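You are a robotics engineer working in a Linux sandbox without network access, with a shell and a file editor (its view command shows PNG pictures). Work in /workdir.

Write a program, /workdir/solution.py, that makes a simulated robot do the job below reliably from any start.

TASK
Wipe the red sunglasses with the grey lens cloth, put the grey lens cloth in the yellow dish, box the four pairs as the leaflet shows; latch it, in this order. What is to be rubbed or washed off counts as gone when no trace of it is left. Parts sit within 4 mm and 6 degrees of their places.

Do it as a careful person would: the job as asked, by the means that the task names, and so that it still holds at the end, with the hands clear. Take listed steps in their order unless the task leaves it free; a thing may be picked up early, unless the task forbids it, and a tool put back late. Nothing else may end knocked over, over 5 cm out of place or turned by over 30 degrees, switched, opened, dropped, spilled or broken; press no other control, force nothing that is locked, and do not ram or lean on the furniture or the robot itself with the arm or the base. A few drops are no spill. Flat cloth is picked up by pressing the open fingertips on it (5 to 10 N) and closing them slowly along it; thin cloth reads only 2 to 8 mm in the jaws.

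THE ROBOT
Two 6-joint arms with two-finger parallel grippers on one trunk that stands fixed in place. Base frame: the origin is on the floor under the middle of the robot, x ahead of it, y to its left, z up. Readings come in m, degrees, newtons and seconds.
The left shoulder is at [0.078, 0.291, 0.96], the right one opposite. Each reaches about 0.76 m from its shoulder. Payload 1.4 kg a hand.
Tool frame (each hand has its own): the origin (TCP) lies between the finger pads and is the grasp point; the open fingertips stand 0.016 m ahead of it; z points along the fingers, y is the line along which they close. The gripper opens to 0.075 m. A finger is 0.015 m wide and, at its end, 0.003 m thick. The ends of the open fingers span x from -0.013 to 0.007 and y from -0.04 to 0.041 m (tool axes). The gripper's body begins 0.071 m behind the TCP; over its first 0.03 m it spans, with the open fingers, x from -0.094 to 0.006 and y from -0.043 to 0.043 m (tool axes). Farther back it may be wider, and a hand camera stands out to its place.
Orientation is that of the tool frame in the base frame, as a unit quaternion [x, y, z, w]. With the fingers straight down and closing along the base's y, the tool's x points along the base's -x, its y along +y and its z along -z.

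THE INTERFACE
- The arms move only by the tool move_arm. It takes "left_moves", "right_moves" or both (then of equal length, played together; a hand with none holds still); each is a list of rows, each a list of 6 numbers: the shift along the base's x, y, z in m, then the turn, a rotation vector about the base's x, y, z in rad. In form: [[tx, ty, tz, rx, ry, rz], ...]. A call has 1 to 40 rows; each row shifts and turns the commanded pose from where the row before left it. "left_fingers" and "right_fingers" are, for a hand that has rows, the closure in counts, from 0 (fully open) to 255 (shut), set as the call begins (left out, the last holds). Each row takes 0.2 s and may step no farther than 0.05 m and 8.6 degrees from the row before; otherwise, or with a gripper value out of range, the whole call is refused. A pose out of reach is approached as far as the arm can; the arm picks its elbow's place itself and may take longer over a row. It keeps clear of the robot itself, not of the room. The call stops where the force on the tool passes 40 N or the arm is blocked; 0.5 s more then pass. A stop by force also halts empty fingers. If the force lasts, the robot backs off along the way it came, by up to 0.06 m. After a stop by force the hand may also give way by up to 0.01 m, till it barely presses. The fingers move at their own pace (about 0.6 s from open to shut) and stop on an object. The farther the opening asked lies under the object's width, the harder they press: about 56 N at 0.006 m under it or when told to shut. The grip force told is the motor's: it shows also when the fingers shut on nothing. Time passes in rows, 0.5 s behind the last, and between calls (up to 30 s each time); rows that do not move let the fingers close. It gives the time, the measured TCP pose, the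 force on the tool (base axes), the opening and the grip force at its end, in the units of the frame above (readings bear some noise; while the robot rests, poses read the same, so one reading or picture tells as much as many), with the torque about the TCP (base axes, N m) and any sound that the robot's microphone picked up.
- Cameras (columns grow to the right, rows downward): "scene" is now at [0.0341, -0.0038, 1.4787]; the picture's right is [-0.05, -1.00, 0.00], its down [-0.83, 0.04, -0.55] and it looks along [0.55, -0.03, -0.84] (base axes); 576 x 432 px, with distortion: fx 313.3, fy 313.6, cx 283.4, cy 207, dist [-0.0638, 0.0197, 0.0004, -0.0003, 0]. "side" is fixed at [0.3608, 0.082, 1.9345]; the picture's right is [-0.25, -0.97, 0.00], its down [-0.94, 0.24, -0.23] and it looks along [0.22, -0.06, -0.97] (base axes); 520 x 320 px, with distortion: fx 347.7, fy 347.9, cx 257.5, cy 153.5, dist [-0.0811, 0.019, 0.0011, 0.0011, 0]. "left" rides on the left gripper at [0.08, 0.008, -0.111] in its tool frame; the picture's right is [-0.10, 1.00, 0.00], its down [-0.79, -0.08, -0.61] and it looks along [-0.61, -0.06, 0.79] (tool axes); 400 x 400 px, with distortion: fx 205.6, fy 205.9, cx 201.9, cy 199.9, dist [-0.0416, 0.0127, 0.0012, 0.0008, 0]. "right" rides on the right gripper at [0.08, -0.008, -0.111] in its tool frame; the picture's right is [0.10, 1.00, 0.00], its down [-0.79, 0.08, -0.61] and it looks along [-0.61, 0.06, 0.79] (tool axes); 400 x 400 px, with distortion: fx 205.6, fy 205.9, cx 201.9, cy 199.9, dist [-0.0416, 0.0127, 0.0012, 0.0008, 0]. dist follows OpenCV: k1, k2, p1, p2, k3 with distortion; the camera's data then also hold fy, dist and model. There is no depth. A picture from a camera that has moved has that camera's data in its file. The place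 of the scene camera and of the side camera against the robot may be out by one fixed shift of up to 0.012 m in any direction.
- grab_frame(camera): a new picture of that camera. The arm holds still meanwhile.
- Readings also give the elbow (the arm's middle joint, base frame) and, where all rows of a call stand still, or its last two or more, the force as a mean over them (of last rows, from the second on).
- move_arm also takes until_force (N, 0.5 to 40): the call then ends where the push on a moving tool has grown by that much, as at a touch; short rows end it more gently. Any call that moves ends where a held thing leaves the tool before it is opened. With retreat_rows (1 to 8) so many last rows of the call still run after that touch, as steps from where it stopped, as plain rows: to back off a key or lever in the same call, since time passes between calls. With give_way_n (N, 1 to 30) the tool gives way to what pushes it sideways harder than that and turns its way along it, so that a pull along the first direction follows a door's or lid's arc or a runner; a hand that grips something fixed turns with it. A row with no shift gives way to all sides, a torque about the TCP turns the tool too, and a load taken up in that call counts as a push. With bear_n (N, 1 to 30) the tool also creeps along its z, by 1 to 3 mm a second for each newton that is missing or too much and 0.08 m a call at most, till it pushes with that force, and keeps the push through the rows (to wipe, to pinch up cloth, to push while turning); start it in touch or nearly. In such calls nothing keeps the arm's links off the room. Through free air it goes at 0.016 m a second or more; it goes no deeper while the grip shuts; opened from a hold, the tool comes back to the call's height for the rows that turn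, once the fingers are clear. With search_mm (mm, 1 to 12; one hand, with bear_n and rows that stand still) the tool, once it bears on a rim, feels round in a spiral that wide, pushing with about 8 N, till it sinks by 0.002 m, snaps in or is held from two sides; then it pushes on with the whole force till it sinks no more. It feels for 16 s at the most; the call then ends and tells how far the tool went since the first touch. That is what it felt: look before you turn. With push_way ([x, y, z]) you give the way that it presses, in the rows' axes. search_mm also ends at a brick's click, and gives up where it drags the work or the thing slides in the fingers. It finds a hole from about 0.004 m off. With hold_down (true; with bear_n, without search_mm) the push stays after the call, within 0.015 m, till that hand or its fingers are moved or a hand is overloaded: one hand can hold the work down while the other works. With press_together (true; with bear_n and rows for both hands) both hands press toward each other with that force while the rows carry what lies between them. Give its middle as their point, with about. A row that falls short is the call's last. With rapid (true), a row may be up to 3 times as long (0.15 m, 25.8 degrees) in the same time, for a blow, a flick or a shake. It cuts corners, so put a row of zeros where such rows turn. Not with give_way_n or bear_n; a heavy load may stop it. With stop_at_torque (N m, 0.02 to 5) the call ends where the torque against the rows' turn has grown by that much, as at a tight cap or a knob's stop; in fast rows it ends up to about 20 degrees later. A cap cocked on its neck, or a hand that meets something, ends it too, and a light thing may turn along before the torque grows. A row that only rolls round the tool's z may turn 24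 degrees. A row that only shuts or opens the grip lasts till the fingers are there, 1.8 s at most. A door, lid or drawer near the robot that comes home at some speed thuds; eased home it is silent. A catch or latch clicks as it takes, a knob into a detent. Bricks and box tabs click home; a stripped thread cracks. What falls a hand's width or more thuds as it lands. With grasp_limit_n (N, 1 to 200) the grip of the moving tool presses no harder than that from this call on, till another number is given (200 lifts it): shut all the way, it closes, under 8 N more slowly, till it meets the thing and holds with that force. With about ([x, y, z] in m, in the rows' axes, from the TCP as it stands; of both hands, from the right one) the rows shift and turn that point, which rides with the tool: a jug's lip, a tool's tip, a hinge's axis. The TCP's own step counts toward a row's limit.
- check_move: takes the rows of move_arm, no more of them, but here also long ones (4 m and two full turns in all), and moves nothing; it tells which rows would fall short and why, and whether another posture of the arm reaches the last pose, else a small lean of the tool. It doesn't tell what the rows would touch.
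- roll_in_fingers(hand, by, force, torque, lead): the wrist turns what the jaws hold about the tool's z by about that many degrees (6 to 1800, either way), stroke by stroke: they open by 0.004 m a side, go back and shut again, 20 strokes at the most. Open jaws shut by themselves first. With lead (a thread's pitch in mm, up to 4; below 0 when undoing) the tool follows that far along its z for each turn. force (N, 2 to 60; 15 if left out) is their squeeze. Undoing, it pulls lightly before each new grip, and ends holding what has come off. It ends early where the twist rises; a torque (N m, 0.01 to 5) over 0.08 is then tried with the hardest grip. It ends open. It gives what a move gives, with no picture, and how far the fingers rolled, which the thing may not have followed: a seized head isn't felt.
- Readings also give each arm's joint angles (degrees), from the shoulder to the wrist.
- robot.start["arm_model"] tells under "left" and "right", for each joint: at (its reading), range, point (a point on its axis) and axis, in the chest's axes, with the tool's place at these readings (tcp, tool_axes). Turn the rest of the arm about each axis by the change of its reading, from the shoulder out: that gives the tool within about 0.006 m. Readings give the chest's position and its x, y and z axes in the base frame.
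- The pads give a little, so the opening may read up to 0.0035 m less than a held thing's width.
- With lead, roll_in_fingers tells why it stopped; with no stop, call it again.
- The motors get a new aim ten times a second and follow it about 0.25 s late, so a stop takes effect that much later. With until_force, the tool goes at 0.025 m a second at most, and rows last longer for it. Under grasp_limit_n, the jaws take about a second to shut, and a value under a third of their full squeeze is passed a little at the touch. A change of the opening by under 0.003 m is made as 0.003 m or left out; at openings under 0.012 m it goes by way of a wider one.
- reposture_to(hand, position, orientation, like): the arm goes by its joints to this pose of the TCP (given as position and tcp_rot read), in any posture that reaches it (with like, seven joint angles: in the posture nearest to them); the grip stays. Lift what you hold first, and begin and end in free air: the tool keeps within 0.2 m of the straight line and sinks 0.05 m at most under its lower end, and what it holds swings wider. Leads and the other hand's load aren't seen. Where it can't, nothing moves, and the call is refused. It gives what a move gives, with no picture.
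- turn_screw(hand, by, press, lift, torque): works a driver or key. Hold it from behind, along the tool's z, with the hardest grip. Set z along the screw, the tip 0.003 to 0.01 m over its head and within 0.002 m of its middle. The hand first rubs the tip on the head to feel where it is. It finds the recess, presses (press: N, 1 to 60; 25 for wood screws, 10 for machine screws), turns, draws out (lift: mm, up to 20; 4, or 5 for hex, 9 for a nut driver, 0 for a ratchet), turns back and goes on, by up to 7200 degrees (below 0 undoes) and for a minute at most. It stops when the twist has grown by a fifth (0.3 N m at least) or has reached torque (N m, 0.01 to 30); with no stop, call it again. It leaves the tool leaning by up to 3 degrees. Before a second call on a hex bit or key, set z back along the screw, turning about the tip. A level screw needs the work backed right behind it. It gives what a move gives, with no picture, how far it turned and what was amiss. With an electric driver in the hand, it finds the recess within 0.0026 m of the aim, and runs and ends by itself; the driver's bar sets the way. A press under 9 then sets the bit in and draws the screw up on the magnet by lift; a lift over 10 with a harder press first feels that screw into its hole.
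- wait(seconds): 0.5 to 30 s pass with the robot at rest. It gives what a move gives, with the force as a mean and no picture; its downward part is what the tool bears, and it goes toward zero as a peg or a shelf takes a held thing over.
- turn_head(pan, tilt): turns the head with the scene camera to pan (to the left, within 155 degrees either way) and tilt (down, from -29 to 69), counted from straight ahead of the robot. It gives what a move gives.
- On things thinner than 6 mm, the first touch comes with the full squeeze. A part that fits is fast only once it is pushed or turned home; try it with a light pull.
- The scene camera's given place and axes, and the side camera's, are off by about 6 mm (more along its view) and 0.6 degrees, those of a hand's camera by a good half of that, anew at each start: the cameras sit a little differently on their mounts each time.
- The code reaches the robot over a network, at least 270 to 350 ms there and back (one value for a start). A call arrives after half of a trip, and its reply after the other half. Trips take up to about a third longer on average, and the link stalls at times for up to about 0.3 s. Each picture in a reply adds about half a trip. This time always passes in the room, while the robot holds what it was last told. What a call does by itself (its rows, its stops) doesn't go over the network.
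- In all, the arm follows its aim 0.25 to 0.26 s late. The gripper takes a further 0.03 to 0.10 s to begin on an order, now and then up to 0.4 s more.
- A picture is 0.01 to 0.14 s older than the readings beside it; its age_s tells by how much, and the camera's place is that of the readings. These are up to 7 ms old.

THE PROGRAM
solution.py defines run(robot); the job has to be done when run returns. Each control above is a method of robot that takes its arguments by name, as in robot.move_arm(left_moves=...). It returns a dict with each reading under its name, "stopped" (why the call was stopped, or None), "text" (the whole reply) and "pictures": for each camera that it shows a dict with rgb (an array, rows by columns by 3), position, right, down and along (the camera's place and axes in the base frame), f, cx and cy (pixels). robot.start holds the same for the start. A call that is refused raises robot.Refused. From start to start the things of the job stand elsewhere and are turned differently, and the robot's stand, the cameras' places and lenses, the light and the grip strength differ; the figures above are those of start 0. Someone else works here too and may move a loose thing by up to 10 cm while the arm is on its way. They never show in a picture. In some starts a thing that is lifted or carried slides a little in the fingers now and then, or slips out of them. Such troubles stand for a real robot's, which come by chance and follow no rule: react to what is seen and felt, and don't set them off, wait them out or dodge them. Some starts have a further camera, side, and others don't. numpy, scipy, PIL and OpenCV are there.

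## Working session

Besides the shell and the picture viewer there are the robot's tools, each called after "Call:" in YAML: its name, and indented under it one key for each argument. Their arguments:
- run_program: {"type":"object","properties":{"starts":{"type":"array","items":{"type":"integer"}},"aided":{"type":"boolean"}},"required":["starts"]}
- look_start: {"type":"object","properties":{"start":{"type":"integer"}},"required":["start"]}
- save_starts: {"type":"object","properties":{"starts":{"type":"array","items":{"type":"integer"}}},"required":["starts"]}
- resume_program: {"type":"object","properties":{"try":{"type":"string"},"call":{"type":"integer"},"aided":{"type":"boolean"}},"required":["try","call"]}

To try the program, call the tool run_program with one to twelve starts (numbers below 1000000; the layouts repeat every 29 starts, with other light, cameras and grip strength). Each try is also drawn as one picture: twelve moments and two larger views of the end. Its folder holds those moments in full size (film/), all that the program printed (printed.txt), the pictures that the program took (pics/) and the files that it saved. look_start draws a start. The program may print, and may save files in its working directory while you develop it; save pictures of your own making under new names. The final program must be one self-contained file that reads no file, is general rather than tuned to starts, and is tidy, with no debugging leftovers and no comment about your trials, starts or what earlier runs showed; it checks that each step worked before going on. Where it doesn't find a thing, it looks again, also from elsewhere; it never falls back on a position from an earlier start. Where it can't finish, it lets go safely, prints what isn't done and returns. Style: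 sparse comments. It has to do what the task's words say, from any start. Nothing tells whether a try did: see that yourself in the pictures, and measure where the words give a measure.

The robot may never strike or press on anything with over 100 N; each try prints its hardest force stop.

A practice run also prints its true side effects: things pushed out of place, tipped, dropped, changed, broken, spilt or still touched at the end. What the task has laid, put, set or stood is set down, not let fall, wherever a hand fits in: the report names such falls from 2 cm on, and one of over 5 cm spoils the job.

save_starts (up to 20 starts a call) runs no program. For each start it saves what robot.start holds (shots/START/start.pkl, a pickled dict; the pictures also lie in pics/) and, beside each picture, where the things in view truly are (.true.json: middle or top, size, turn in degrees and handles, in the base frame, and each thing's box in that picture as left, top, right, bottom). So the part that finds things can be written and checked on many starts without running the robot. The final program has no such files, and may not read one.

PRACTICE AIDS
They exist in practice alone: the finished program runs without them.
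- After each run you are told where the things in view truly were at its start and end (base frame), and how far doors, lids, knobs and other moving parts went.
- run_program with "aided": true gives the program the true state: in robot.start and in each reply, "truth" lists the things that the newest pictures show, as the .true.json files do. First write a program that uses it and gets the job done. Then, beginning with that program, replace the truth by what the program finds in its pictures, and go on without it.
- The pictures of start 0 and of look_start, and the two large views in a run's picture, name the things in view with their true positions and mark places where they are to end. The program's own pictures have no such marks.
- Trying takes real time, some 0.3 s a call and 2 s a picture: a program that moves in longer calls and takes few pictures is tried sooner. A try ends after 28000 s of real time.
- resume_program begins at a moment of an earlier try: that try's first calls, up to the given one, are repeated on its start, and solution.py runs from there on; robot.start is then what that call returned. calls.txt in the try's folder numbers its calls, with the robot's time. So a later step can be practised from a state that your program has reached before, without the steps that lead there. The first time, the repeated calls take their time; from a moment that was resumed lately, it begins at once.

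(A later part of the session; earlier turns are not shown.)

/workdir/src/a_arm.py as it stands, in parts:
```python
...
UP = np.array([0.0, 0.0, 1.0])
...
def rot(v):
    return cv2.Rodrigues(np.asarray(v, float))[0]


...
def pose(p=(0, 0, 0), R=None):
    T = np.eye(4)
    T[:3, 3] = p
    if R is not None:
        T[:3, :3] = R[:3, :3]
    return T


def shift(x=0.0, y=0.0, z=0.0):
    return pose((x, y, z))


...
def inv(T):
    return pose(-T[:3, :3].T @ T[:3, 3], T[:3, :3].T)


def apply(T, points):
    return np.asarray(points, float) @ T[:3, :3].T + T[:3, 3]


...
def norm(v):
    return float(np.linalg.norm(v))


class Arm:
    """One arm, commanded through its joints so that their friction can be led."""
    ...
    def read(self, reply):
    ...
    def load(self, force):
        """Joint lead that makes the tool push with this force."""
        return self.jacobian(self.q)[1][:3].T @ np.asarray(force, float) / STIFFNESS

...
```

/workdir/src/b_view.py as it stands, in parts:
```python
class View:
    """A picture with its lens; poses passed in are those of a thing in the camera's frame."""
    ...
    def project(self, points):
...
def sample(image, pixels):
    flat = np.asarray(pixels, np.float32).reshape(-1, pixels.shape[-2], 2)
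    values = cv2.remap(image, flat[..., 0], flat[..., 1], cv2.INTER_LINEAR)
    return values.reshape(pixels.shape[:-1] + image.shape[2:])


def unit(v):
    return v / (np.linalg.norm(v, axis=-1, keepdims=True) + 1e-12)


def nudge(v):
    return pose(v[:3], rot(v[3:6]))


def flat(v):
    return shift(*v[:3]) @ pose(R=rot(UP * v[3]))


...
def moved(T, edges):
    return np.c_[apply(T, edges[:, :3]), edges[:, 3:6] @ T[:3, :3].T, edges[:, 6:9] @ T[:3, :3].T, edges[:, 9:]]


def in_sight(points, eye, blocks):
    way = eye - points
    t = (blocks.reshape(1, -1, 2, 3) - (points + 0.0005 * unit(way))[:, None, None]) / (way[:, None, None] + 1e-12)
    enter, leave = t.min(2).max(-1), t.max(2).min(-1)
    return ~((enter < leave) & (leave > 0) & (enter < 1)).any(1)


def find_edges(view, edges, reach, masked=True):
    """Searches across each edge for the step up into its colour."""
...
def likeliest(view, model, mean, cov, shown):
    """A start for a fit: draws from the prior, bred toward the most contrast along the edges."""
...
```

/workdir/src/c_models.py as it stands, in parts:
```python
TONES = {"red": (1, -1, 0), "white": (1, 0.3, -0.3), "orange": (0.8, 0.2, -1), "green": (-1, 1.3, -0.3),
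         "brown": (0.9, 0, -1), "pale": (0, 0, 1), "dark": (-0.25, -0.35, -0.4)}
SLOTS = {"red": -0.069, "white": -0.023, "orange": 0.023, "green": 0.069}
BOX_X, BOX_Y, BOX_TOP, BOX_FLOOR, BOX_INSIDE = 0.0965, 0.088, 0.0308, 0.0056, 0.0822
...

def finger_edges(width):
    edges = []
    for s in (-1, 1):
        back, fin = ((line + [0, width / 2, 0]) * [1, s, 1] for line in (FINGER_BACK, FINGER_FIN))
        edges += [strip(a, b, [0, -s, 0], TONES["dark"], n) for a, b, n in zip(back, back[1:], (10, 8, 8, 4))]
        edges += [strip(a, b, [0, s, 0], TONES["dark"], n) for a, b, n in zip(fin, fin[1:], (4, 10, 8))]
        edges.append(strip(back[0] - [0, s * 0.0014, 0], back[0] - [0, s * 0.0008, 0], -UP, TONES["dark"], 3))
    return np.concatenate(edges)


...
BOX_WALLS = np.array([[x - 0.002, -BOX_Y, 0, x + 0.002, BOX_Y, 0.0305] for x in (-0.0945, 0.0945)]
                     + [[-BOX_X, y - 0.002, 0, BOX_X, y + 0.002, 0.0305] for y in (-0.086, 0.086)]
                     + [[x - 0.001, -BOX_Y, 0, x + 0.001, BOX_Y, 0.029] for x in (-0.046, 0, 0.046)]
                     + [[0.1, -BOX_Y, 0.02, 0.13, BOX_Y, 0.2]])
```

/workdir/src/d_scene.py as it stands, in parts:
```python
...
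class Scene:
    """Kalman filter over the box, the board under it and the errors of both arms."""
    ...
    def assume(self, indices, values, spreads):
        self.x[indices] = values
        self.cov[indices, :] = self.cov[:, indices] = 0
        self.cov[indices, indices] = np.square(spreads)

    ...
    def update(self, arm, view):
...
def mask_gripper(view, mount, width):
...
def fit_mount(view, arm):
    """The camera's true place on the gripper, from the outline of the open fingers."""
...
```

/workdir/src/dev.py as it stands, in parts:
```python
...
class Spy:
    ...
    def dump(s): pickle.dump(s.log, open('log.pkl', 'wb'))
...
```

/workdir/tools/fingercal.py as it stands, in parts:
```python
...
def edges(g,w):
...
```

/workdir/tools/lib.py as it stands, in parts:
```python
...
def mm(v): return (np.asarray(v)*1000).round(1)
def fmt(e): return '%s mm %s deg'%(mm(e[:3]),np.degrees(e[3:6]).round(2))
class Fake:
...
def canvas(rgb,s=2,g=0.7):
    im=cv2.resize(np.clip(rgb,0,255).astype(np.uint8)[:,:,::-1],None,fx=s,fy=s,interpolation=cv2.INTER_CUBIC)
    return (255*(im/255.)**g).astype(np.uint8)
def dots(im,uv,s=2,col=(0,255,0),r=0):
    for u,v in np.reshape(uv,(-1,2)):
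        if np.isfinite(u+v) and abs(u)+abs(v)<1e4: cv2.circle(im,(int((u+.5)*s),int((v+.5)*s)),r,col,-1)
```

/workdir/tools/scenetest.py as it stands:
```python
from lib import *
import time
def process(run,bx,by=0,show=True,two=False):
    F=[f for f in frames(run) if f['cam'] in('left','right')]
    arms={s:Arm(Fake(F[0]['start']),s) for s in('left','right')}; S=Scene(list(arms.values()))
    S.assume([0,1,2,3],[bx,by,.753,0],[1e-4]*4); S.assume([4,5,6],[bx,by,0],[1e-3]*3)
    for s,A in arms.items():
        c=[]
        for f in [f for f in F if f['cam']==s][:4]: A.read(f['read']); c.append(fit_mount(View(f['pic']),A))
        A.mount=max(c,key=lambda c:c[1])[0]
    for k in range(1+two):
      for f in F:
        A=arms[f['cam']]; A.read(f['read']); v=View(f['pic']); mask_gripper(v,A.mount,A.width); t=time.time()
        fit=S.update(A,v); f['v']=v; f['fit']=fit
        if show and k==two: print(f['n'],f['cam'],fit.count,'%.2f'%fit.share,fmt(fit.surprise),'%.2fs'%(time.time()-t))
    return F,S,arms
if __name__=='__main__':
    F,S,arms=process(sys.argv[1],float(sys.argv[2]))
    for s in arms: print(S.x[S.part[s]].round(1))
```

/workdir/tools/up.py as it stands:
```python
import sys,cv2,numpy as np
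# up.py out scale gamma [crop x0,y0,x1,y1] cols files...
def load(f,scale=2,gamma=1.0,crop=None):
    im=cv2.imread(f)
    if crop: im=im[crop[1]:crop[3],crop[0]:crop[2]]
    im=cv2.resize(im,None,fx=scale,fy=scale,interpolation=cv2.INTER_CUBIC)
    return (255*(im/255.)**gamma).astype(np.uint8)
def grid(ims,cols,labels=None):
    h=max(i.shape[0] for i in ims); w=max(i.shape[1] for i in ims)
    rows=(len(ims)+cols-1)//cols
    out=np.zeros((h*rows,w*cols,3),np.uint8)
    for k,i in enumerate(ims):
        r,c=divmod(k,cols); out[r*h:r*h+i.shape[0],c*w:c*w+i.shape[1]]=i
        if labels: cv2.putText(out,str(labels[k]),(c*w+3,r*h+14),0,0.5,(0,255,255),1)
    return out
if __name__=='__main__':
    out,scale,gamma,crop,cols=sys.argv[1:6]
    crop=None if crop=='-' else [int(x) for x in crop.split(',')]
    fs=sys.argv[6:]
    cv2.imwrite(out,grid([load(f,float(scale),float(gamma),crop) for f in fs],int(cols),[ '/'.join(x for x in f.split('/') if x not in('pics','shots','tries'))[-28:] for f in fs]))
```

View /workdir/v/a.png

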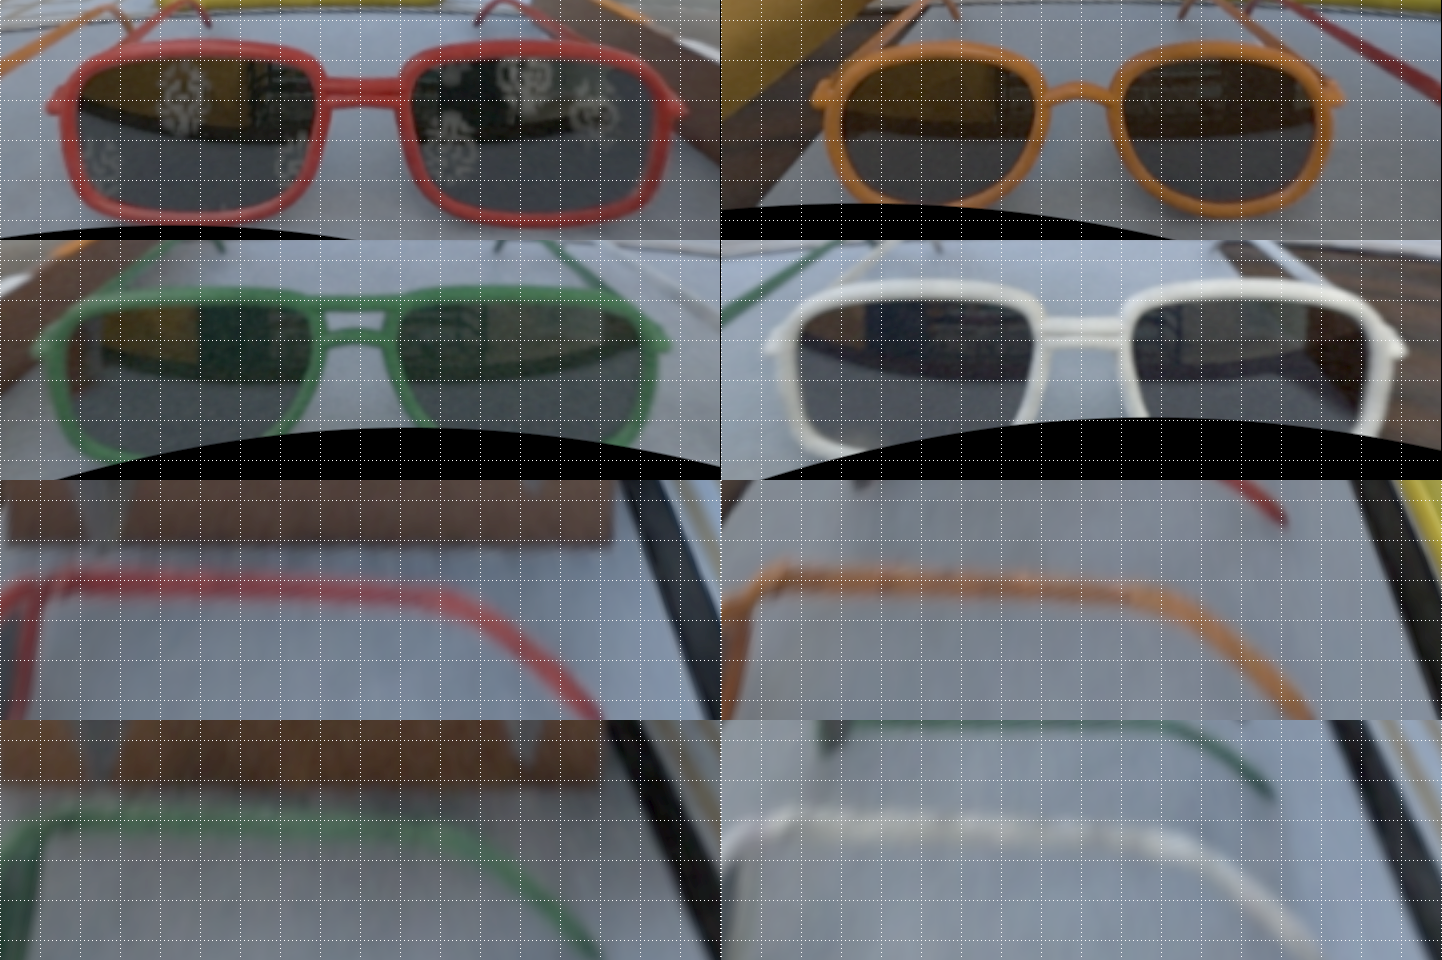

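```bash
cd /workdir && cat > src/e_pair.py <<'E'


def tube(points, thick, tall):
    """Rows of middle, half span, half thickness and half height along a bent rod."""
    points = np.array(points, float)
    ones = np.ones(len(points) - 1)
    return np.c_[(points[1:] + points[:-1]) / 2, np.diff(points, axis=0) / 2, thick * ones, tall * ones] / 1000


def rim_line(shape, count=28):
    y0, z0, wide, high, square, skew, taper, flatten = shape["rim"]
    angle = np.linspace(0, 2 * np.pi, count + 1)
    c, s = np.cos(angle), np.sin(angle)
    r = (np.abs(c) ** (square + flatten * s) + np.abs(s) ** (square + flatten * s)) ** (-1 / (square + flatten * s))
    y, z = y0 + (wide + taper * r * s) * r * c + skew * r * s, z0 + high * r * s
    front, slope, bow, lean = shape["wrap"]
    return np.c_[front + slope * y / 50 + bow * (y / 50) ** 2 + lean * r * s, y, z]


def frame_tubes(shape, folds):
    """The front and both temples; folds are the angles of the temple on the -y and the +y side."""
    rim, (thick, brow) = rim_line(shape), shape["gauge"]
    gauge = thick + brow * np.clip((rim[1:, 2] + rim[:-1, 2] - 50) / 34, 0, 1)
    x, low, high, bar = shape["bridge"]
    rows = [tube(np.linspace([x, -7, z], [x, 7, z], 4), bar, bar) for z in (low, high)]
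    rows += [tube(rim * [1, s, 1], gauge, gauge) for s in (-1, 1)]
    hinge, bend, tip = np.reshape(shape["temple"], (3, 3))
    line = np.r_[np.linspace([4, 0, 0], bend, 17), np.linspace(bend, tip, 7)[1:]]
    for s, fold in zip((-1, 1), folds):
        rows.append(tube((hinge + line @ rot(-UP * fold).T) * [1, s, 1], np.r_[[1.1] * 16, [1.7] * 6], np.linspace(2.9, 1.8, 22)))
    return np.concatenate(rows)


def outline(tubes, T, tone):
    """The two edges that each tube shows to a camera in whose frame the tubes have the pose T."""
    along, size = unit(tubes[:, 3:6]), tubes[:, [6, 6, 7]]
    across = unit(np.cross(along, tubes[:, :3] - inv(T)[:3, 3]))
    out, tones = size * unit(size * across), np.tile(tone, (len(tubes), 1))
    return moved(T, np.r_[np.c_[tubes[:, :3] + out, along, -across, tones], np.c_[tubes[:, :3] - out, along, across, tones]])


def uncovered(view, edges, tubes, T):
    """Which edges have none of the tubes right beside them in the picture."""
    at = view.project(edges[:, :3])
    probe = at - 1.5 * unit(view.project(edges[:, :3] + 0.001 * edges[:, 6:9]) - at)
    a, b = (view.project(apply(T, tubes[:, :3] + s * tubes[:, 3:6])) for s in (-1, 1))
    sides = view.project(outline(tubes, T, UP)[:, :3]).reshape(2, -1, 2)
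    way = probe[:, None] - a
    s = np.clip((way * (b - a)).sum(-1) / (((b - a) ** 2).sum(-1) + 1e-9), 0, 1)
    distance = np.linalg.norm(way - s[..., None] * (b - a), axis=-1)
    return (distance > np.linalg.norm(sides[0] - sides[1], axis=1) / 2).all(1)
E
cat > tools/glfit.py <<'E'
from lib import *
V={}
for n,d in pickle.load(open('/tmp/views.pkl','rb')).items(): V[n]=View.__new__(View); V[n].__dict__=d
base=dict(rim=[41,22,31,20.5,3.5,0,1,0],wrap=[-7,2,4,0],gauge=[1.9,.7],bridge=[-7,30,33,2],temple=[7,76.5,31,95,-1,-3,130,-4,-28])
init=dict(red=base,white=base,green=dict(base,rim=[41,21.5,32,19.5,2.8,-1,3,.5],bridge=[-7,31,39,1.8]),orange=dict(base,rim=[35,22,26,20,2.3,0,0,0],wrap=[-5,2,4,0],bridge=[-5,31.5,32,1.8],temple=[5,64.5,31,95,-1,-3,125,-4,-28]))
pos=dict(red=(.426,.195),orange=(.423,.365),green=(.426,-.195),white=(.426,-.37))
def unpack(x):
    o={};i=0
    for k,v in base.items(): o[k]=x[i:i+len(v)]; i+=len(v)
    return o
ims=[];out={}
for c in pos:
    x0=np.concatenate([np.array(v,float) for v in init[c].values()]); x=x0.copy(); W=shift(*pos[c],.753)
    use=[]
    for n,v in V.items():
        p=apply(inv(v.pose)@W,frame_tubes(init[c],(0,0))[:,:3])
        if (sample(v.free,v.project(p))>.5).mean()>.3 and np.median(np.linalg.norm(p,axis=1))<.27 and p[:,2].min()>0.02: use.append(dict(n=n,v=v,x=np.zeros(6)))
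    cov=np.diag([.001,.001,.0005,.002,.002,.002])**2
    for it in range(9):
        reach=6 if it<3 else 3 if it<6 else 2
        tb=[frame_tubes(unpack(x+1e-3*e),(0,0)) for e in np.r_[np.zeros((1,len(x))),np.eye(len(x))]]
        A=np.eye(len(x))/9; b=A@(x-x0); rs=[]
        for u in use:
            v=u['v']; T=lambda p:inv(v.pose)@W@nudge(p); mod=lambda p,t=tb[0]:outline(t,T(p),TONES[c]); vis=lambda p:uncovered(v,mod(p),tb[0],T(p))
            if it>0: u['f']=Fit(v,mod,np.zeros(6),cov,(reach,),u['x'],vis); u['x']=u['f'].x
            p=u['x']; sh,ok,m,nn=find_edges(v,mod(p),reach); ok&=vis(p); u['e']=mod(p)[vis(p)]
            res=lambda p,t:((v.project(mod(p,t)[ok,:3])-m[ok])*nn[ok]).sum(1)
            r=res(p,tb[0]); J=np.array([(res(p+1e-5*e,tb[0])-r)/1e-5 for e in np.eye(6)]).T; K=np.array([(res(p,t)-r)/1e-3 for t in tb[1:]]).T
            w=1/(1+(r/(reach/3))**2); rs+=list(abs(r))
            M=np.r_[np.c_[r-J@p,J,K]*w[:,None],np.c_[np.zeros(6),np.diag(np.diag(cov)**-.5),np.zeros((6,len(x)))]]; r,J,K=M[:,0],M[:,1:7],M[:,7:]
            K=K-J@np.linalg.lstsq(J,K,rcond=None)[0]; A+=K.T@K; b+=K.T@r
        x=x-np.linalg.solve(A,b)
    out[c]={k:tuple(float(a) for a in v.round(1)) for k,v in unpack(x).items()}
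    print(c,len(use),np.median(rs).round(2),fmt(np.mean([u['x'] for u in use],0)),fmt(np.std([u['x'] for u in use],0)),np.round([u['f'].share for u in use],2)); print(out[c])
    for u in [u for u in use if u['n'] in(11,13,23,28,30,40,50,52,62,67,69,79)][-3:] if c in('orange','white') else [u for u in use if u['n'] in(11,13,23,50,52,62)]:
        im=canvas(u['v'].rgb,1.4); dots(im,u['v'].project(u['e'][:,:3]),1.4,(255,255,0) if c!='white' else (0,0,255)); ims.append(im[:310])
cv2.imwrite('v/a.png',grid(ims,3)); pickle.dump(out,open('/tmp/shapes.pkl','wb'))
E
time python3 tools/glfit.py
```

```text
red 14 0.32 [-0.   0.1 -0. ] mm [ 0.   -0.    0.01] deg [0.2 0.6 0.1] mm [0.01 0.02 0.01] deg [0.91 0.84 0.86 0.9  0.73 0.83 0.89 0.76 0.92 0.91 0.86 0.89 0.96 0.85]
{'rim': (41.3, 22.8, 30.7, 20.9, 3.3, -0.8, 2.9, 0.2), 'wrap': (-8.4, 0.6, 4.2, 0.5), 'gauge': (1.6, 0.4), 'bridge': (-8.5, 31.6, 34.2, 2.2), 'temple': (9.3, 76.9, 30.0, 96.6, -1.3, -2.6, 130.7, -5.1, -26.9)}
orange 12 0.3 [ 0.   0.4 -0. ] mm [-0.    0.    0.01] deg [0.3 0.5 0.2] mm [0.01 0.02 0.02] deg [0.87 0.93 0.94 0.91 0.77 0.88 0.83 0.86 0.93 0.84 0.98 0.92]
{'rim': (35.4, 22.2, 25.6, 20.6, 2.4, -1.4, 3.5, 0.2), 'wrap': (-6.4, 2.8, 1.2, 0.4), 'gauge': (1.7, 0.4), 'bridge': (-6.3, 32.3, 32.3, 2.0), 'temple': (7.5, 65.7, 30.9, 95.8, -1.2, -2.7, 126.8, -5.3, -25.3)}
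green 14 0.36 [-0.   0.2 -0. ] mm [-0.01  0.    0.01] deg [0.2 0.6 0.1] mm [0.02 0.01 0.02] deg [0.8  0.88 0.8  0.83 0.73 0.73 0.9  0.7  0.85 0.78 0.69 0.79 0.93 0.86]
{'rim': (41.2, 22.1, 30.6, 20.2, 3.4, -2.3, 4.5, 1.0), 'wrap': (-8.7, 1.2, 3.8, 0.6), 'gauge': (1.5, 0.5), 'bridge': (-8.0, 31.5, 40.4, 1.9), 'temple': (8.2, 76.9, 30.7, 95.3, -1.3, -2.4, 131.0, -5.3, -26.3)}
white 13 0.36 [-0.  -0.1  0. ] mm [ 0.01  0.   -0.01] deg [0.3 0.4 0.1] mm [0.01 0.02 0.02] deg [0.8  0.53 0.52 0.91 0.82 0.78 0.79 0.73 0.73 0.87 0.75 0.96 0.92]
{'rim': (41.4, 22.2, 30.2, 21.2, 3.4, -0.6, 3.2, 0.7), 'wrap': (-8.9, 2.8, 2.8, 0.5), 'gauge': (1.5, 0.6), 'bridge': (-8.4, 32.0, 33.8, 2.4), 'temple': (8.7, 76.8, 30.8, 95.6, -1.3, -2.6, 131.2, -6.3, -25.6)}
real	0m10.388s
user	0m10.266s
sys	0m0.288s
```

View /workdir/v/a.png

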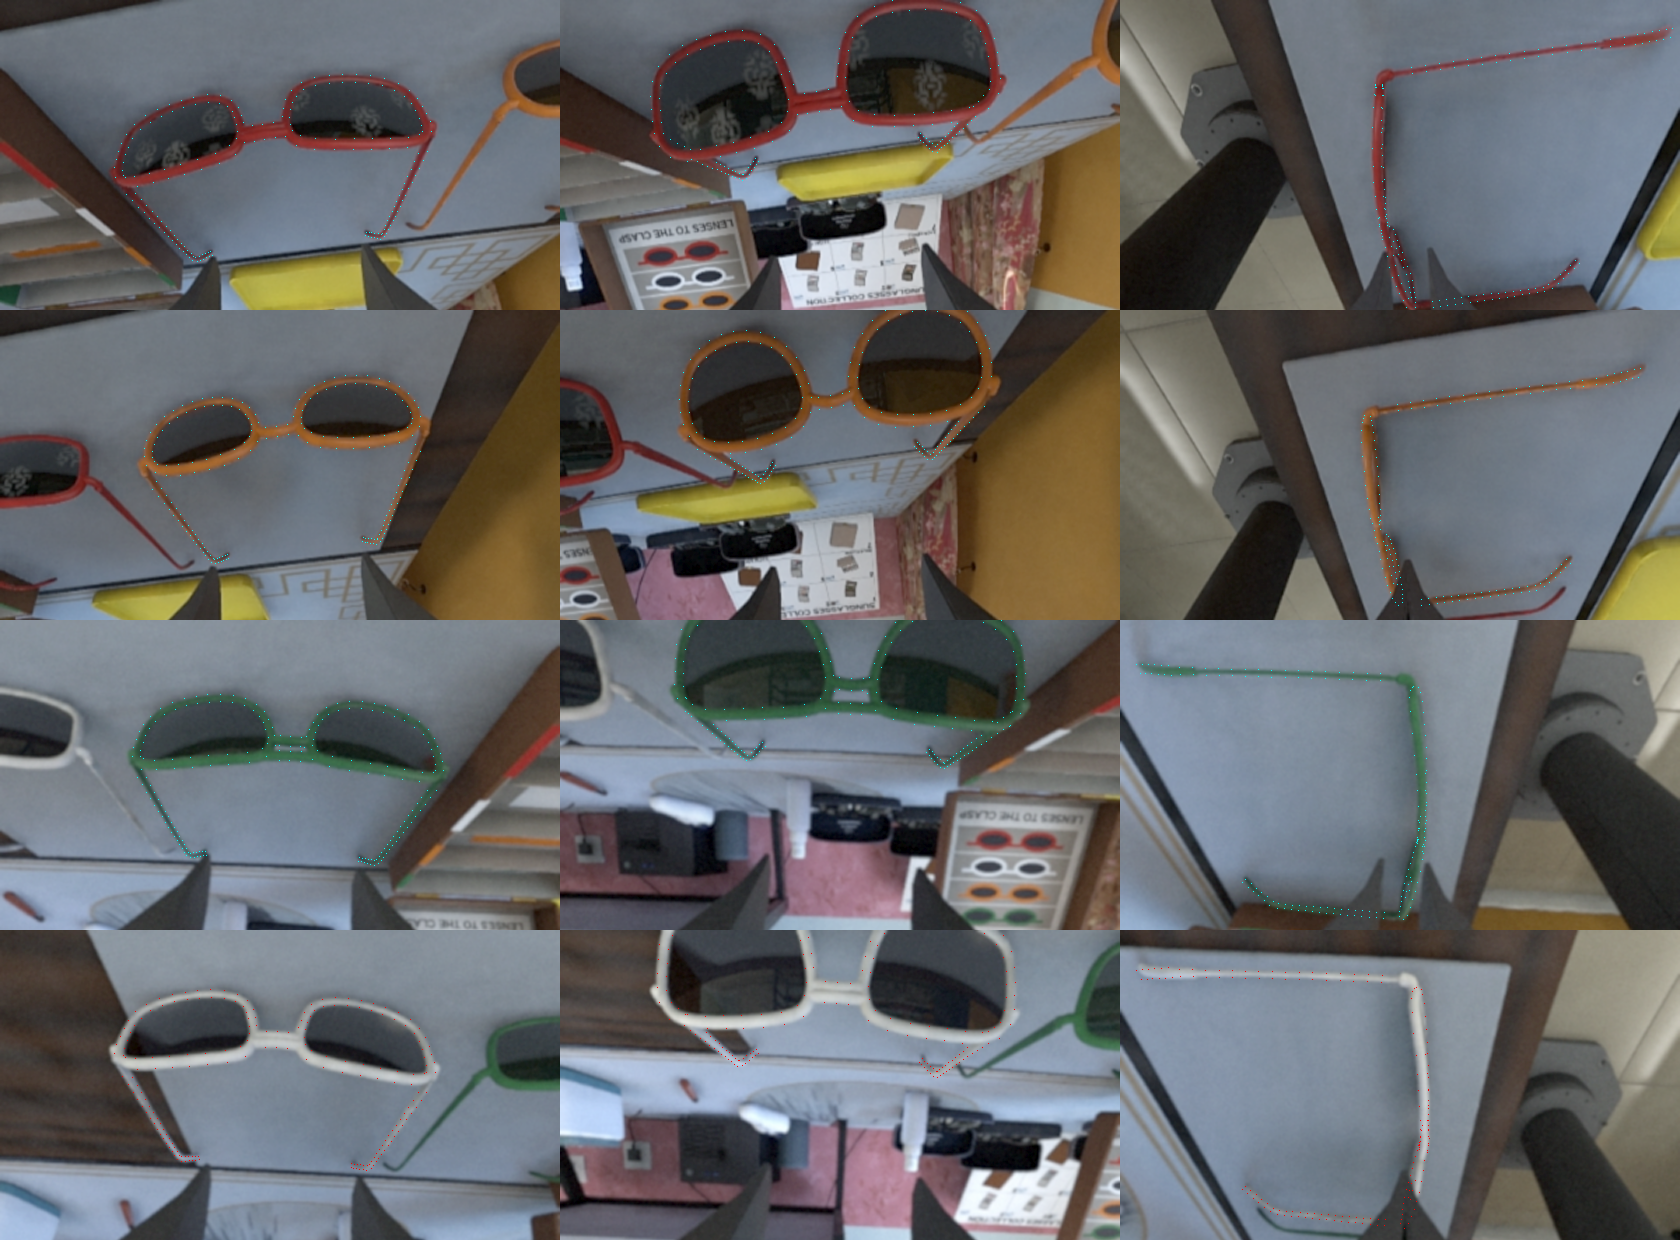

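```bash
cd /workdir
python3 - <<'E'
import pickle,numpy as np,json,glob
for i in range(0,29):
    s=pickle.load(open(f'/workdir/shots/{i}/start.pkl','rb'))
    b=[t for f in glob.glob(f'/workdir/shots/{i}/pics/*.true.json') for t in json.load(open(f))['things'] if t['name']=='sunglasses box'][0]
    print(i,b['centre'][:2],np.round(s['left_position'],2),np.round(s['right_position'],2),s['head pan, tilt'])
E
python3 tools/up.py v/a.png 1.4 0.65 - 2 shots/10/pics/*scene.png shots/10/pics/*side.png shots/12/pics/*scene.png shots/12/pics/*side.png
```

```text
0 [0.487, 0.0] [0.29 0.17 1.01] [ 0.27 -0.07  0.97] [-2.7, 56.6]
1 [0.487, 0.0] [0.33 0.22 0.97] [ 0.29 -0.43  1.01] [1.9, 49.8]
2 [0.487, 0.0] [0.32 0.23 1.  ] [ 0.29 -0.43  1.  ] [2.4, 52.9]
3 [0.487, -0.05] [0.29 0.17 1.01] [ 0.3  -0.14  1.02] [-7.5, 55.2]
4 [0.487, 0.0] [0.34 0.21 0.97] [ 0.28 -0.43  0.97] [-1.4, 53.8]
5 [0.487, 0.0] [0.35 0.19 0.97] [ 0.29 -0.43  1.01] [5.2, 47.3]
6 [0.487, 0.0] [0.29 0.17 1.02] [ 0.27 -0.04  0.97] [2.5, 55.7]
7 [0.487, 0.0] [0.24 0.49 1.  ] [ 0.27 -0.06  0.97] [-1.0, 57.9]
8 [0.487, 0.0] [0.3  0.15 0.97] [ 0.28 -0.43  0.97] [-2.6, 56.7]
9 [0.487, -0.05] [0.29 0.16 1.02] [ 0.32 -0.1   0.97] [-5.4, 56.5]
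10 [0.437, -0.1] [0.25 0.1  1.03] [ 0.28 -0.17  1.  ] [-11.5, 59.0]
11 [0.437, 0.0] [0.31 0.25 1.01] [ 0.27 -0.04  0.97] [-1.5, 58.3]
12 [0.437, 0.05] [0.32 0.24 1.02] [ 0.27 -0.03  0.97] [0.2, 58.4]
13 [0.487, 0.0] [0.34 0.21 0.97] [ 0.27 -0.06  1.  ] [1.0, 56.2]
14 [0.487, -0.05] [0.31 0.12 0.97] [ 0.27 -0.45  0.97] [-5.9, 56.5]
15 [0.437, -0.1] [0.32 0.1  0.97] [ 0.28 -0.17  1.01] [-8.9, 58.9]
16 [0.437, 0.0] [0.29 0.16 1.02] [ 0.27 -0.06  1.01] [0.7, 58.2]
17 [0.437, 0.05] [0.32 0.23 0.97] [ 0.27 -0.03  1.  ] [6.7, 57.5]
18 [0.487, 0.0] [0.3  0.15 0.97] [ 0.28 -0.43  1.  ] [-0.9, 60.9]
19 [0.437, 0.05] [0.3  0.26 1.01] [ 0.27 -0.04  0.97] [4.0, 58.5]
20 [0.487, 0.0] [0.34 0.19 0.97] [ 0.32 -0.1   0.97] [1.3, 55.9]
21 [0.437, 0.05] [0.33 0.31 0.97] [ 0.27 -0.01  0.97] [3.6, 58.5]
22 [0.487, 0.0] [0.33 0.21 0.97] [ 0.27 -0.05  0.97] [-1.8, 55.7]
23 [0.487, 0.0] [0.32 0.22 0.97] [ 0.29 -0.43  1.  ] [3.2, 62.3]
24 [0.487, 0.0] [0.3  0.16 0.97] [ 0.27 -0.06  0.97] [-1.4, 55.7]
25 [0.487, 0.0] [0.33 0.22 1.  ] [ 0.27 -0.04  0.97] [-0.9, 56.2]
26 [0.487, 0.0] [0.3  0.15 1.  ] [ 0.28 -0.43  0.97] [-1.5, 48.4]
27 [0.487, 0.0] [0.32 0.23 1.  ] [ 0.28 -0.43  0.97] [3.1, 59.7]
28 [0.487, 0.0] [0.3  0.15 0.97] [ 0.28 -0.43  1.01] [1.4, 52.3]
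```

View /workdir/v/a.png

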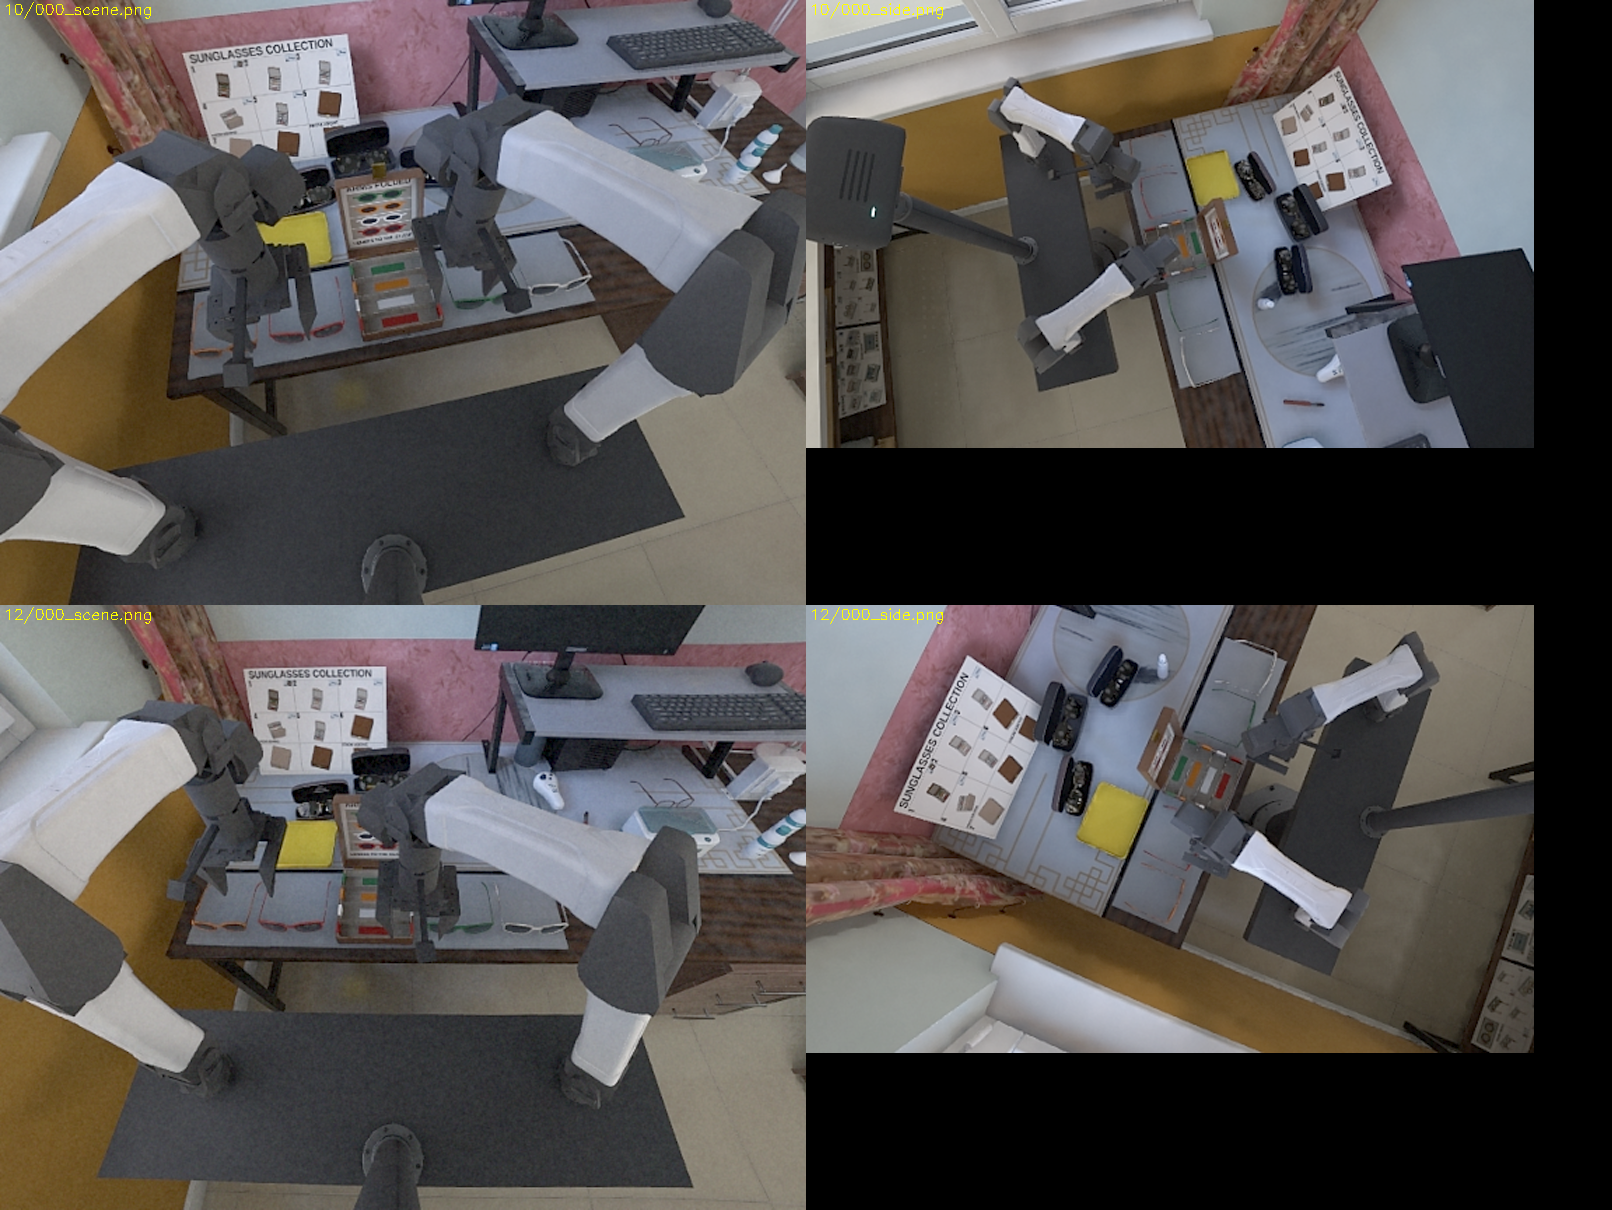

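```bash
cd /workdir && python3 - <<'E'
import pickle
S=pickle.load(open('/tmp/shapes.pkl','rb'))
t='SHAPES = {\n'
for c in ('red','white','orange','green'):
    s=S[c]; s['temple']=(4.6,65.4,30.9,98.6,-1.1,-2.7,129.8,-5.2,-25.5) if c=='orange' else (6.6,76.8,30.6,98.0,-1.3,-2.6,133.2,-5.4,-26.3)
    t+='    "%s": dict(rim=%s, wrap=%s, gauge=%s,\n%sbridge=%s, temple=%s),\n'%(c,s['rim'],s['wrap'],s['gauge'],' '*(13+len(c)),s['bridge'],s['temple'])
t+='}\n'
s=open('src/c_models.py').read()
s=s.replace('\n\ndef finger_edges',t+'\n\ndef finger_edges',1)
s=s.replace('SLOTS = {','HUES = {"red": (1.0, -0.05), "orange": (0.53, -0.85), "green": (-0.75, -0.66), "yellow": (0.08, -1.0)}\nSLOTS = {')
open('src/c_models.py','w').write(s)
E
cat >> src/e_pair.py <<'E'


def stain(view, colour, size=31):
    """Where the picture is of this colour against its surroundings."""
    around = cv2.medianBlur(view.rgb.astype(np.uint8), size)
    level = np.log(view.rgb + 8) - np.log(around + 8.0)
    chroma = level[..., [0, 2]] - level[..., 1:2]
    if colour == "white":
        return (level.min(-1) > 0.1) & (level[..., 1] > 0.2) & (np.abs(chroma).max(-1) < 0.25)
    a, b = HUES[colour]
    return chroma @ [a, b] - 2 * np.abs(chroma @ [-b, a]) > 0.12


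def scan(view, marks, centre, spans, step=0.008):
    """The level pose (x, y, z, yaw) near centre that lays coloured marks best on their colours, and its mean miss."""
    maps = {c: cv2.distanceTransform((~stain(view, c)).astype(np.uint8), cv2.DIST_L2, 3) for c in marks}
    T = inv(view.pose).astype(np.float32)

    def mesh(spans, step):
        axes = [np.arange(-span, span + 1e-6, pace) for span, pace in zip(spans, (step, step, 10 * step))]
        return np.stack(np.meshgrid(axes[0], axes[1], [0], axes[2]), -1).reshape(-1, 4)

    def misses(poses, cap):
        total = []
        for colour, points in marks.items():
            spot = np.exp(1j * poses[:, 3:]) * (points[:, 0] + 1j * points[:, 1])
            world = np.stack([spot.real, spot.imag, 0 * spot.real + points[:, 2]], -1) + poses[:, None, :3]
            pixels = view.project(world.astype(np.float32) @ T[:3, :3].T + T[:3, 3])
            total.append(np.where(sample(view.free, pixels) > 0.99, np.minimum(sample(maps[colour], pixels) / cap, 1), 0.6))
        return np.concatenate(total, axis=1).mean(1)

    poses = np.array([centre])
    for spans, step, cap in ((spans, step, 8), ((step, step, 10 * step), step / 4, 3)):
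        poses = (poses[:6, None] + mesh(spans, step)).reshape(-1, 4)
        cost = np.concatenate([misses(poses[i:i + 4000], cap) for i in range(0, len(poses), 4000)])
        poses = poses[np.argsort(cost)]
    return poses[0], cost.min()


def box_marks():
    return {colour: np.array([[x + 0.008, y, BOX_FLOOR] for y in np.linspace(-0.036, 0.036, 5)]
                             + [[x + dx, y, BOX_TOP] for dx in (-0.01, 0.01) for y in (-0.085, 0.085)])
            for colour, x in SLOTS.items()}


class Pair:
    """A pair of sunglasses: where it stands or how it is held, and how far its temples are folded."""

    def __init__(self, colour):
        self.colour, self.shape = colour, SHAPES[colour]
        self.pose, self.in_hand, self.folds = None, None, np.zeros(2)
        self.bridge = np.array([self.shape["bridge"][0], 0, 0.034])

    def tubes(self):
        return frame_tubes(self.shape, self.folds)

    def fit(self, view, guess, spreads, blocks=None):
        """Fits the pose, as a nudge about the bridge, and both folds."""
        centre, tone = pose(self.bridge), TONES[self.colour]
        mean, cov = np.r_[np.zeros(6), self.folds], np.diag(spreads) ** 2

        def place(x):
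            return guess @ centre @ nudge(x) @ inv(centre)

        def model(x):
            return outline(frame_tubes(self.shape, x[6:]), inv(view.pose) @ place(x), tone)

        def visible(x):
            edges = model(x)
            clear = uncovered(view, edges, frame_tubes(self.shape, x[6:]), inv(view.pose) @ place(x))
            if blocks is not None:
                T = inv(blocks) @ view.pose
                clear &= in_sight(apply(T, edges[:, :3]), T[:3, 3], BOX_WALLS)
            return clear

        fit = Fit(view, model, mean, cov, (6, 4, 3, 2), likeliest(view, model, mean, cov, visible(mean)), visible)
        fit.pose, fit.folds, fit.edges = place(fit.x), fit.x[6:], model(fit.x)
        return fit
E
cat > tools/findtest.py <<'E'
from lib import *
import time
for i in list(range(0,40,2)):
    st=pickle.load(open(f'shots/{i}/start.pkl','rb'))
    tr={t['name']:t for f in glob.glob(f'shots/{i}/pics/*.true.json') for t in json.load(open(f))['things']}; b=tr['sunglasses box']['centre']
    t=time.time(); p,c=scan(View(st['pictures']['scene']),box_marks(),[.48,0,.75,0],[.16,.28,.56]); o='%2d box %s %.2f %.1fs |'%(i,mm(p-[b[0],b[1],.75,0])[[0,1,3]].astype(int),c,time.time()-t)
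    arms={s:Arm(Fake(st),s) for s in('left','right')}; S=Scene(list(arms.values()))
    S.assume([0,1,2,3],[b[0],b[1],.753,0],[1e-4]*4); S.assume([4,5,6],[b[0],b[1],0],[1e-3]*3)
    for s,A in arms.items():
        v=View(st['pictures'][s]); A.mount,n=fit_mount(v,A); mask_gripper(v,A.mount,A.width); f=S.update(A,v); o+=' m%d %d/%.2f'%(n,f.count,f.share)
        for c in (('red','orange') if s=='left' else ('green','white')):
            g=Pair(c); p,cost=scan(v,{c:g.tubes()[::2,:3]},[b[0]-.05,b[1]+(.27 if s=='left' else -.27),.753,0],[.08,.2,.48])
            f=g.fit(v,flat(p),[.003,.003,.0005,.003,.003,.03,.03,.03]); e=f.pose[:2,3]-tr[c+' sunglasses']['centre'][:2]
            o+=' %s %.2f %.2f %s'%(c[0],cost,f.share,mm(e).round().astype(int))
    print(o)
E
time python3 tools/findtest.py
```

```text
 0 box [-15  -8 -40] 0.49 0.4s | m90 187/0.90 r 0.28 0.51 [ 2 -3] o 0.54 0.58 [ 0 -2] m91 218/0.91 g 0.55 0.14 [ -2 225] w 0.53 0.75 [ 2 -4]
 2 box [ 1 10 20] 0.13 0.3s | m89 236/0.97 r 0.10 0.58 [0 0] o 0.52 0.48 [ 1 -2] m55 166/0.97 g 0.29 0.58 [0 3] w 0.39 0.82 [0 0]
 4 box [17 12 20] 0.15 0.3s | m92 235/0.97 r 0.08 0.60 [-2  0] o 0.49 0.73 [-2 -1] m43 140/0.95 g 0.42 0.57 [1 4] w 0.40 0.85 [0 2]
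 6 box [  9 108   0] 0.60 0.4s | m94 249/0.91 r 0.28 0.06 [  -8 -193] o 0.60 0.55 [-1  2] m83 226/0.91 g 0.40 0.16 [-13 223] w 0.52 0.13 [161 -57]
 8 box [15  8  0] 0.10 0.4s | m90 199/0.93 r 0.29 0.60 [-1  1] o 0.38 0.64 [0 0] m42 151/0.93 g 0.36 0.62 [1 4] w 0.36 0.87 [0 1]
10 box [  3   8 -20] 0.22 0.3s | m97 255/0.94 r 0.10 0.19 [   0 -190] o 0.47 0.63 [-1  0] m94 273/0.89 g 0.45 0.14 [ -1 225] w 0.56 0.24 [ 38 361]
12 box [  1   4 -40] 0.40 0.4s | m82 288/0.91 r 0.12 0.60 [-3  0] o 0.49 0.81 [0 1] m88 240/0.89 g 0.43 0.27 [-14 373] w 0.53 0.66 [ 1 -5]
14 box [  3  -8 -40] 0.06 0.4s | m98 241/0.95 r 0.30 0.59 [2 0] o 0.43 0.64 [0 0] m37 119/0.88 g 0.44 0.46 [-1  0] w 0.40 0.74 [ 1 -1]
16 box [  9  -2 -40] 0.37 0.3s | m101 296/0.95 r 0.21 0.60 [-1  2] o 0.53 0.69 [0 0] m86 278/0.92 g 0.52 0.14 [ -6 148] w 0.56 0.80 [ 1 -3]
18 box [  5  10 -20] 0.03 0.4s | m91 228/0.91 r 0.30 0.54 [0 0] o 0.48 0.65 [-2 -1] m64 171/0.95 g 0.39 0.13 [ -2 128] w 0.48 0.58 [ 0 -1]
20 box [ 15   2 -40] 0.38 0.3s | m88 253/0.97 r 0.11 0.58 [ 1 -1] o 0.46 0.57 [2 2] m87 239/0.90 g 0.43 0.16 [ -8 222] w 0.48 0.92 [ 0 -1]
22 box [19  0  0] 0.51 0.4s | m87 247/0.98 r 0.04 0.61 [ 1 -1] o 0.43 0.75 [0 1] m83 185/0.91 g 0.48 0.13 [-25 233] w 0.52 0.24 [ 22 343]
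24 box [-13  66 -40] 0.49 0.4s | m94 228/0.91 r 0.25 0.55 [-2  1] o 0.47 0.70 [0 1] m83 225/0.89 g 0.56 0.06 [-19 238] w 0.52 0.20 [ 39 303]
26 box [ 21   2 -20] 0.08 0.4s | m94 230/0.92 r 0.32 0.58 [-2 -2] o 0.52 0.55 [0 2] m44 136/0.92 g 0.38 0.48 [1 4] w 0.48 0.78 [1 2]
28 box [ 11 -10   0] 0.09 0.3s | m86 199/0.90 r 0.31 0.58 [-3  0] o 0.42 0.79 [0 0] m53 179/0.94 g 0.38 0.09 [  2 136] w 0.45 0.72 [1 0]
30 box [5 4 0] 0.50 0.3s | m84 257/0.97 r 0.23 0.53 [ 0 -2] o 0.58 0.62 [-1  0] m86 219/0.92 g 0.53 0.08 [-15 240] w 0.52 0.24 [  2 350]
32 box [ -9 -12 -40] 0.27 0.4s | m90 89/0.94 r 0.15 0.55 [-1 -3] o 0.59 0.31 [ 31 -16] m84 267/0.86 g 0.51 0.12 [ -3 153] w 0.56 0.61 [ 2 -3]
34 box [  1   6 -40] 0.52 0.3s | m85 234/0.98 r 0.18 0.66 [ 1 -1] o 0.47 0.62 [1 1] m89 265/0.92 g 0.33 0.14 [  5 155] w 0.53 0.23 [ 17 376]
36 box [ -9  48 -40] 0.52 0.3s | m101 226/0.92 r 0.28 0.60 [2 0] o 0.36 0.64 [-1  1] m85 224/0.91 g 0.58 0.32 [ -9 378] w 0.49 0.29 [-39 212]
38 box [ -1  12 -60] 0.59 0.3s | m90 247/0.95 r 0.15 0.64 [ 0 -2] o 0.59 0.16 [  83 -324] m95 291/0.91 g 0.51 0.09 [ 16 212] w 0.56 0.21 [ 23 378]
real	0m40.438s
user	1m4.549s
sys	0m1.388s
```

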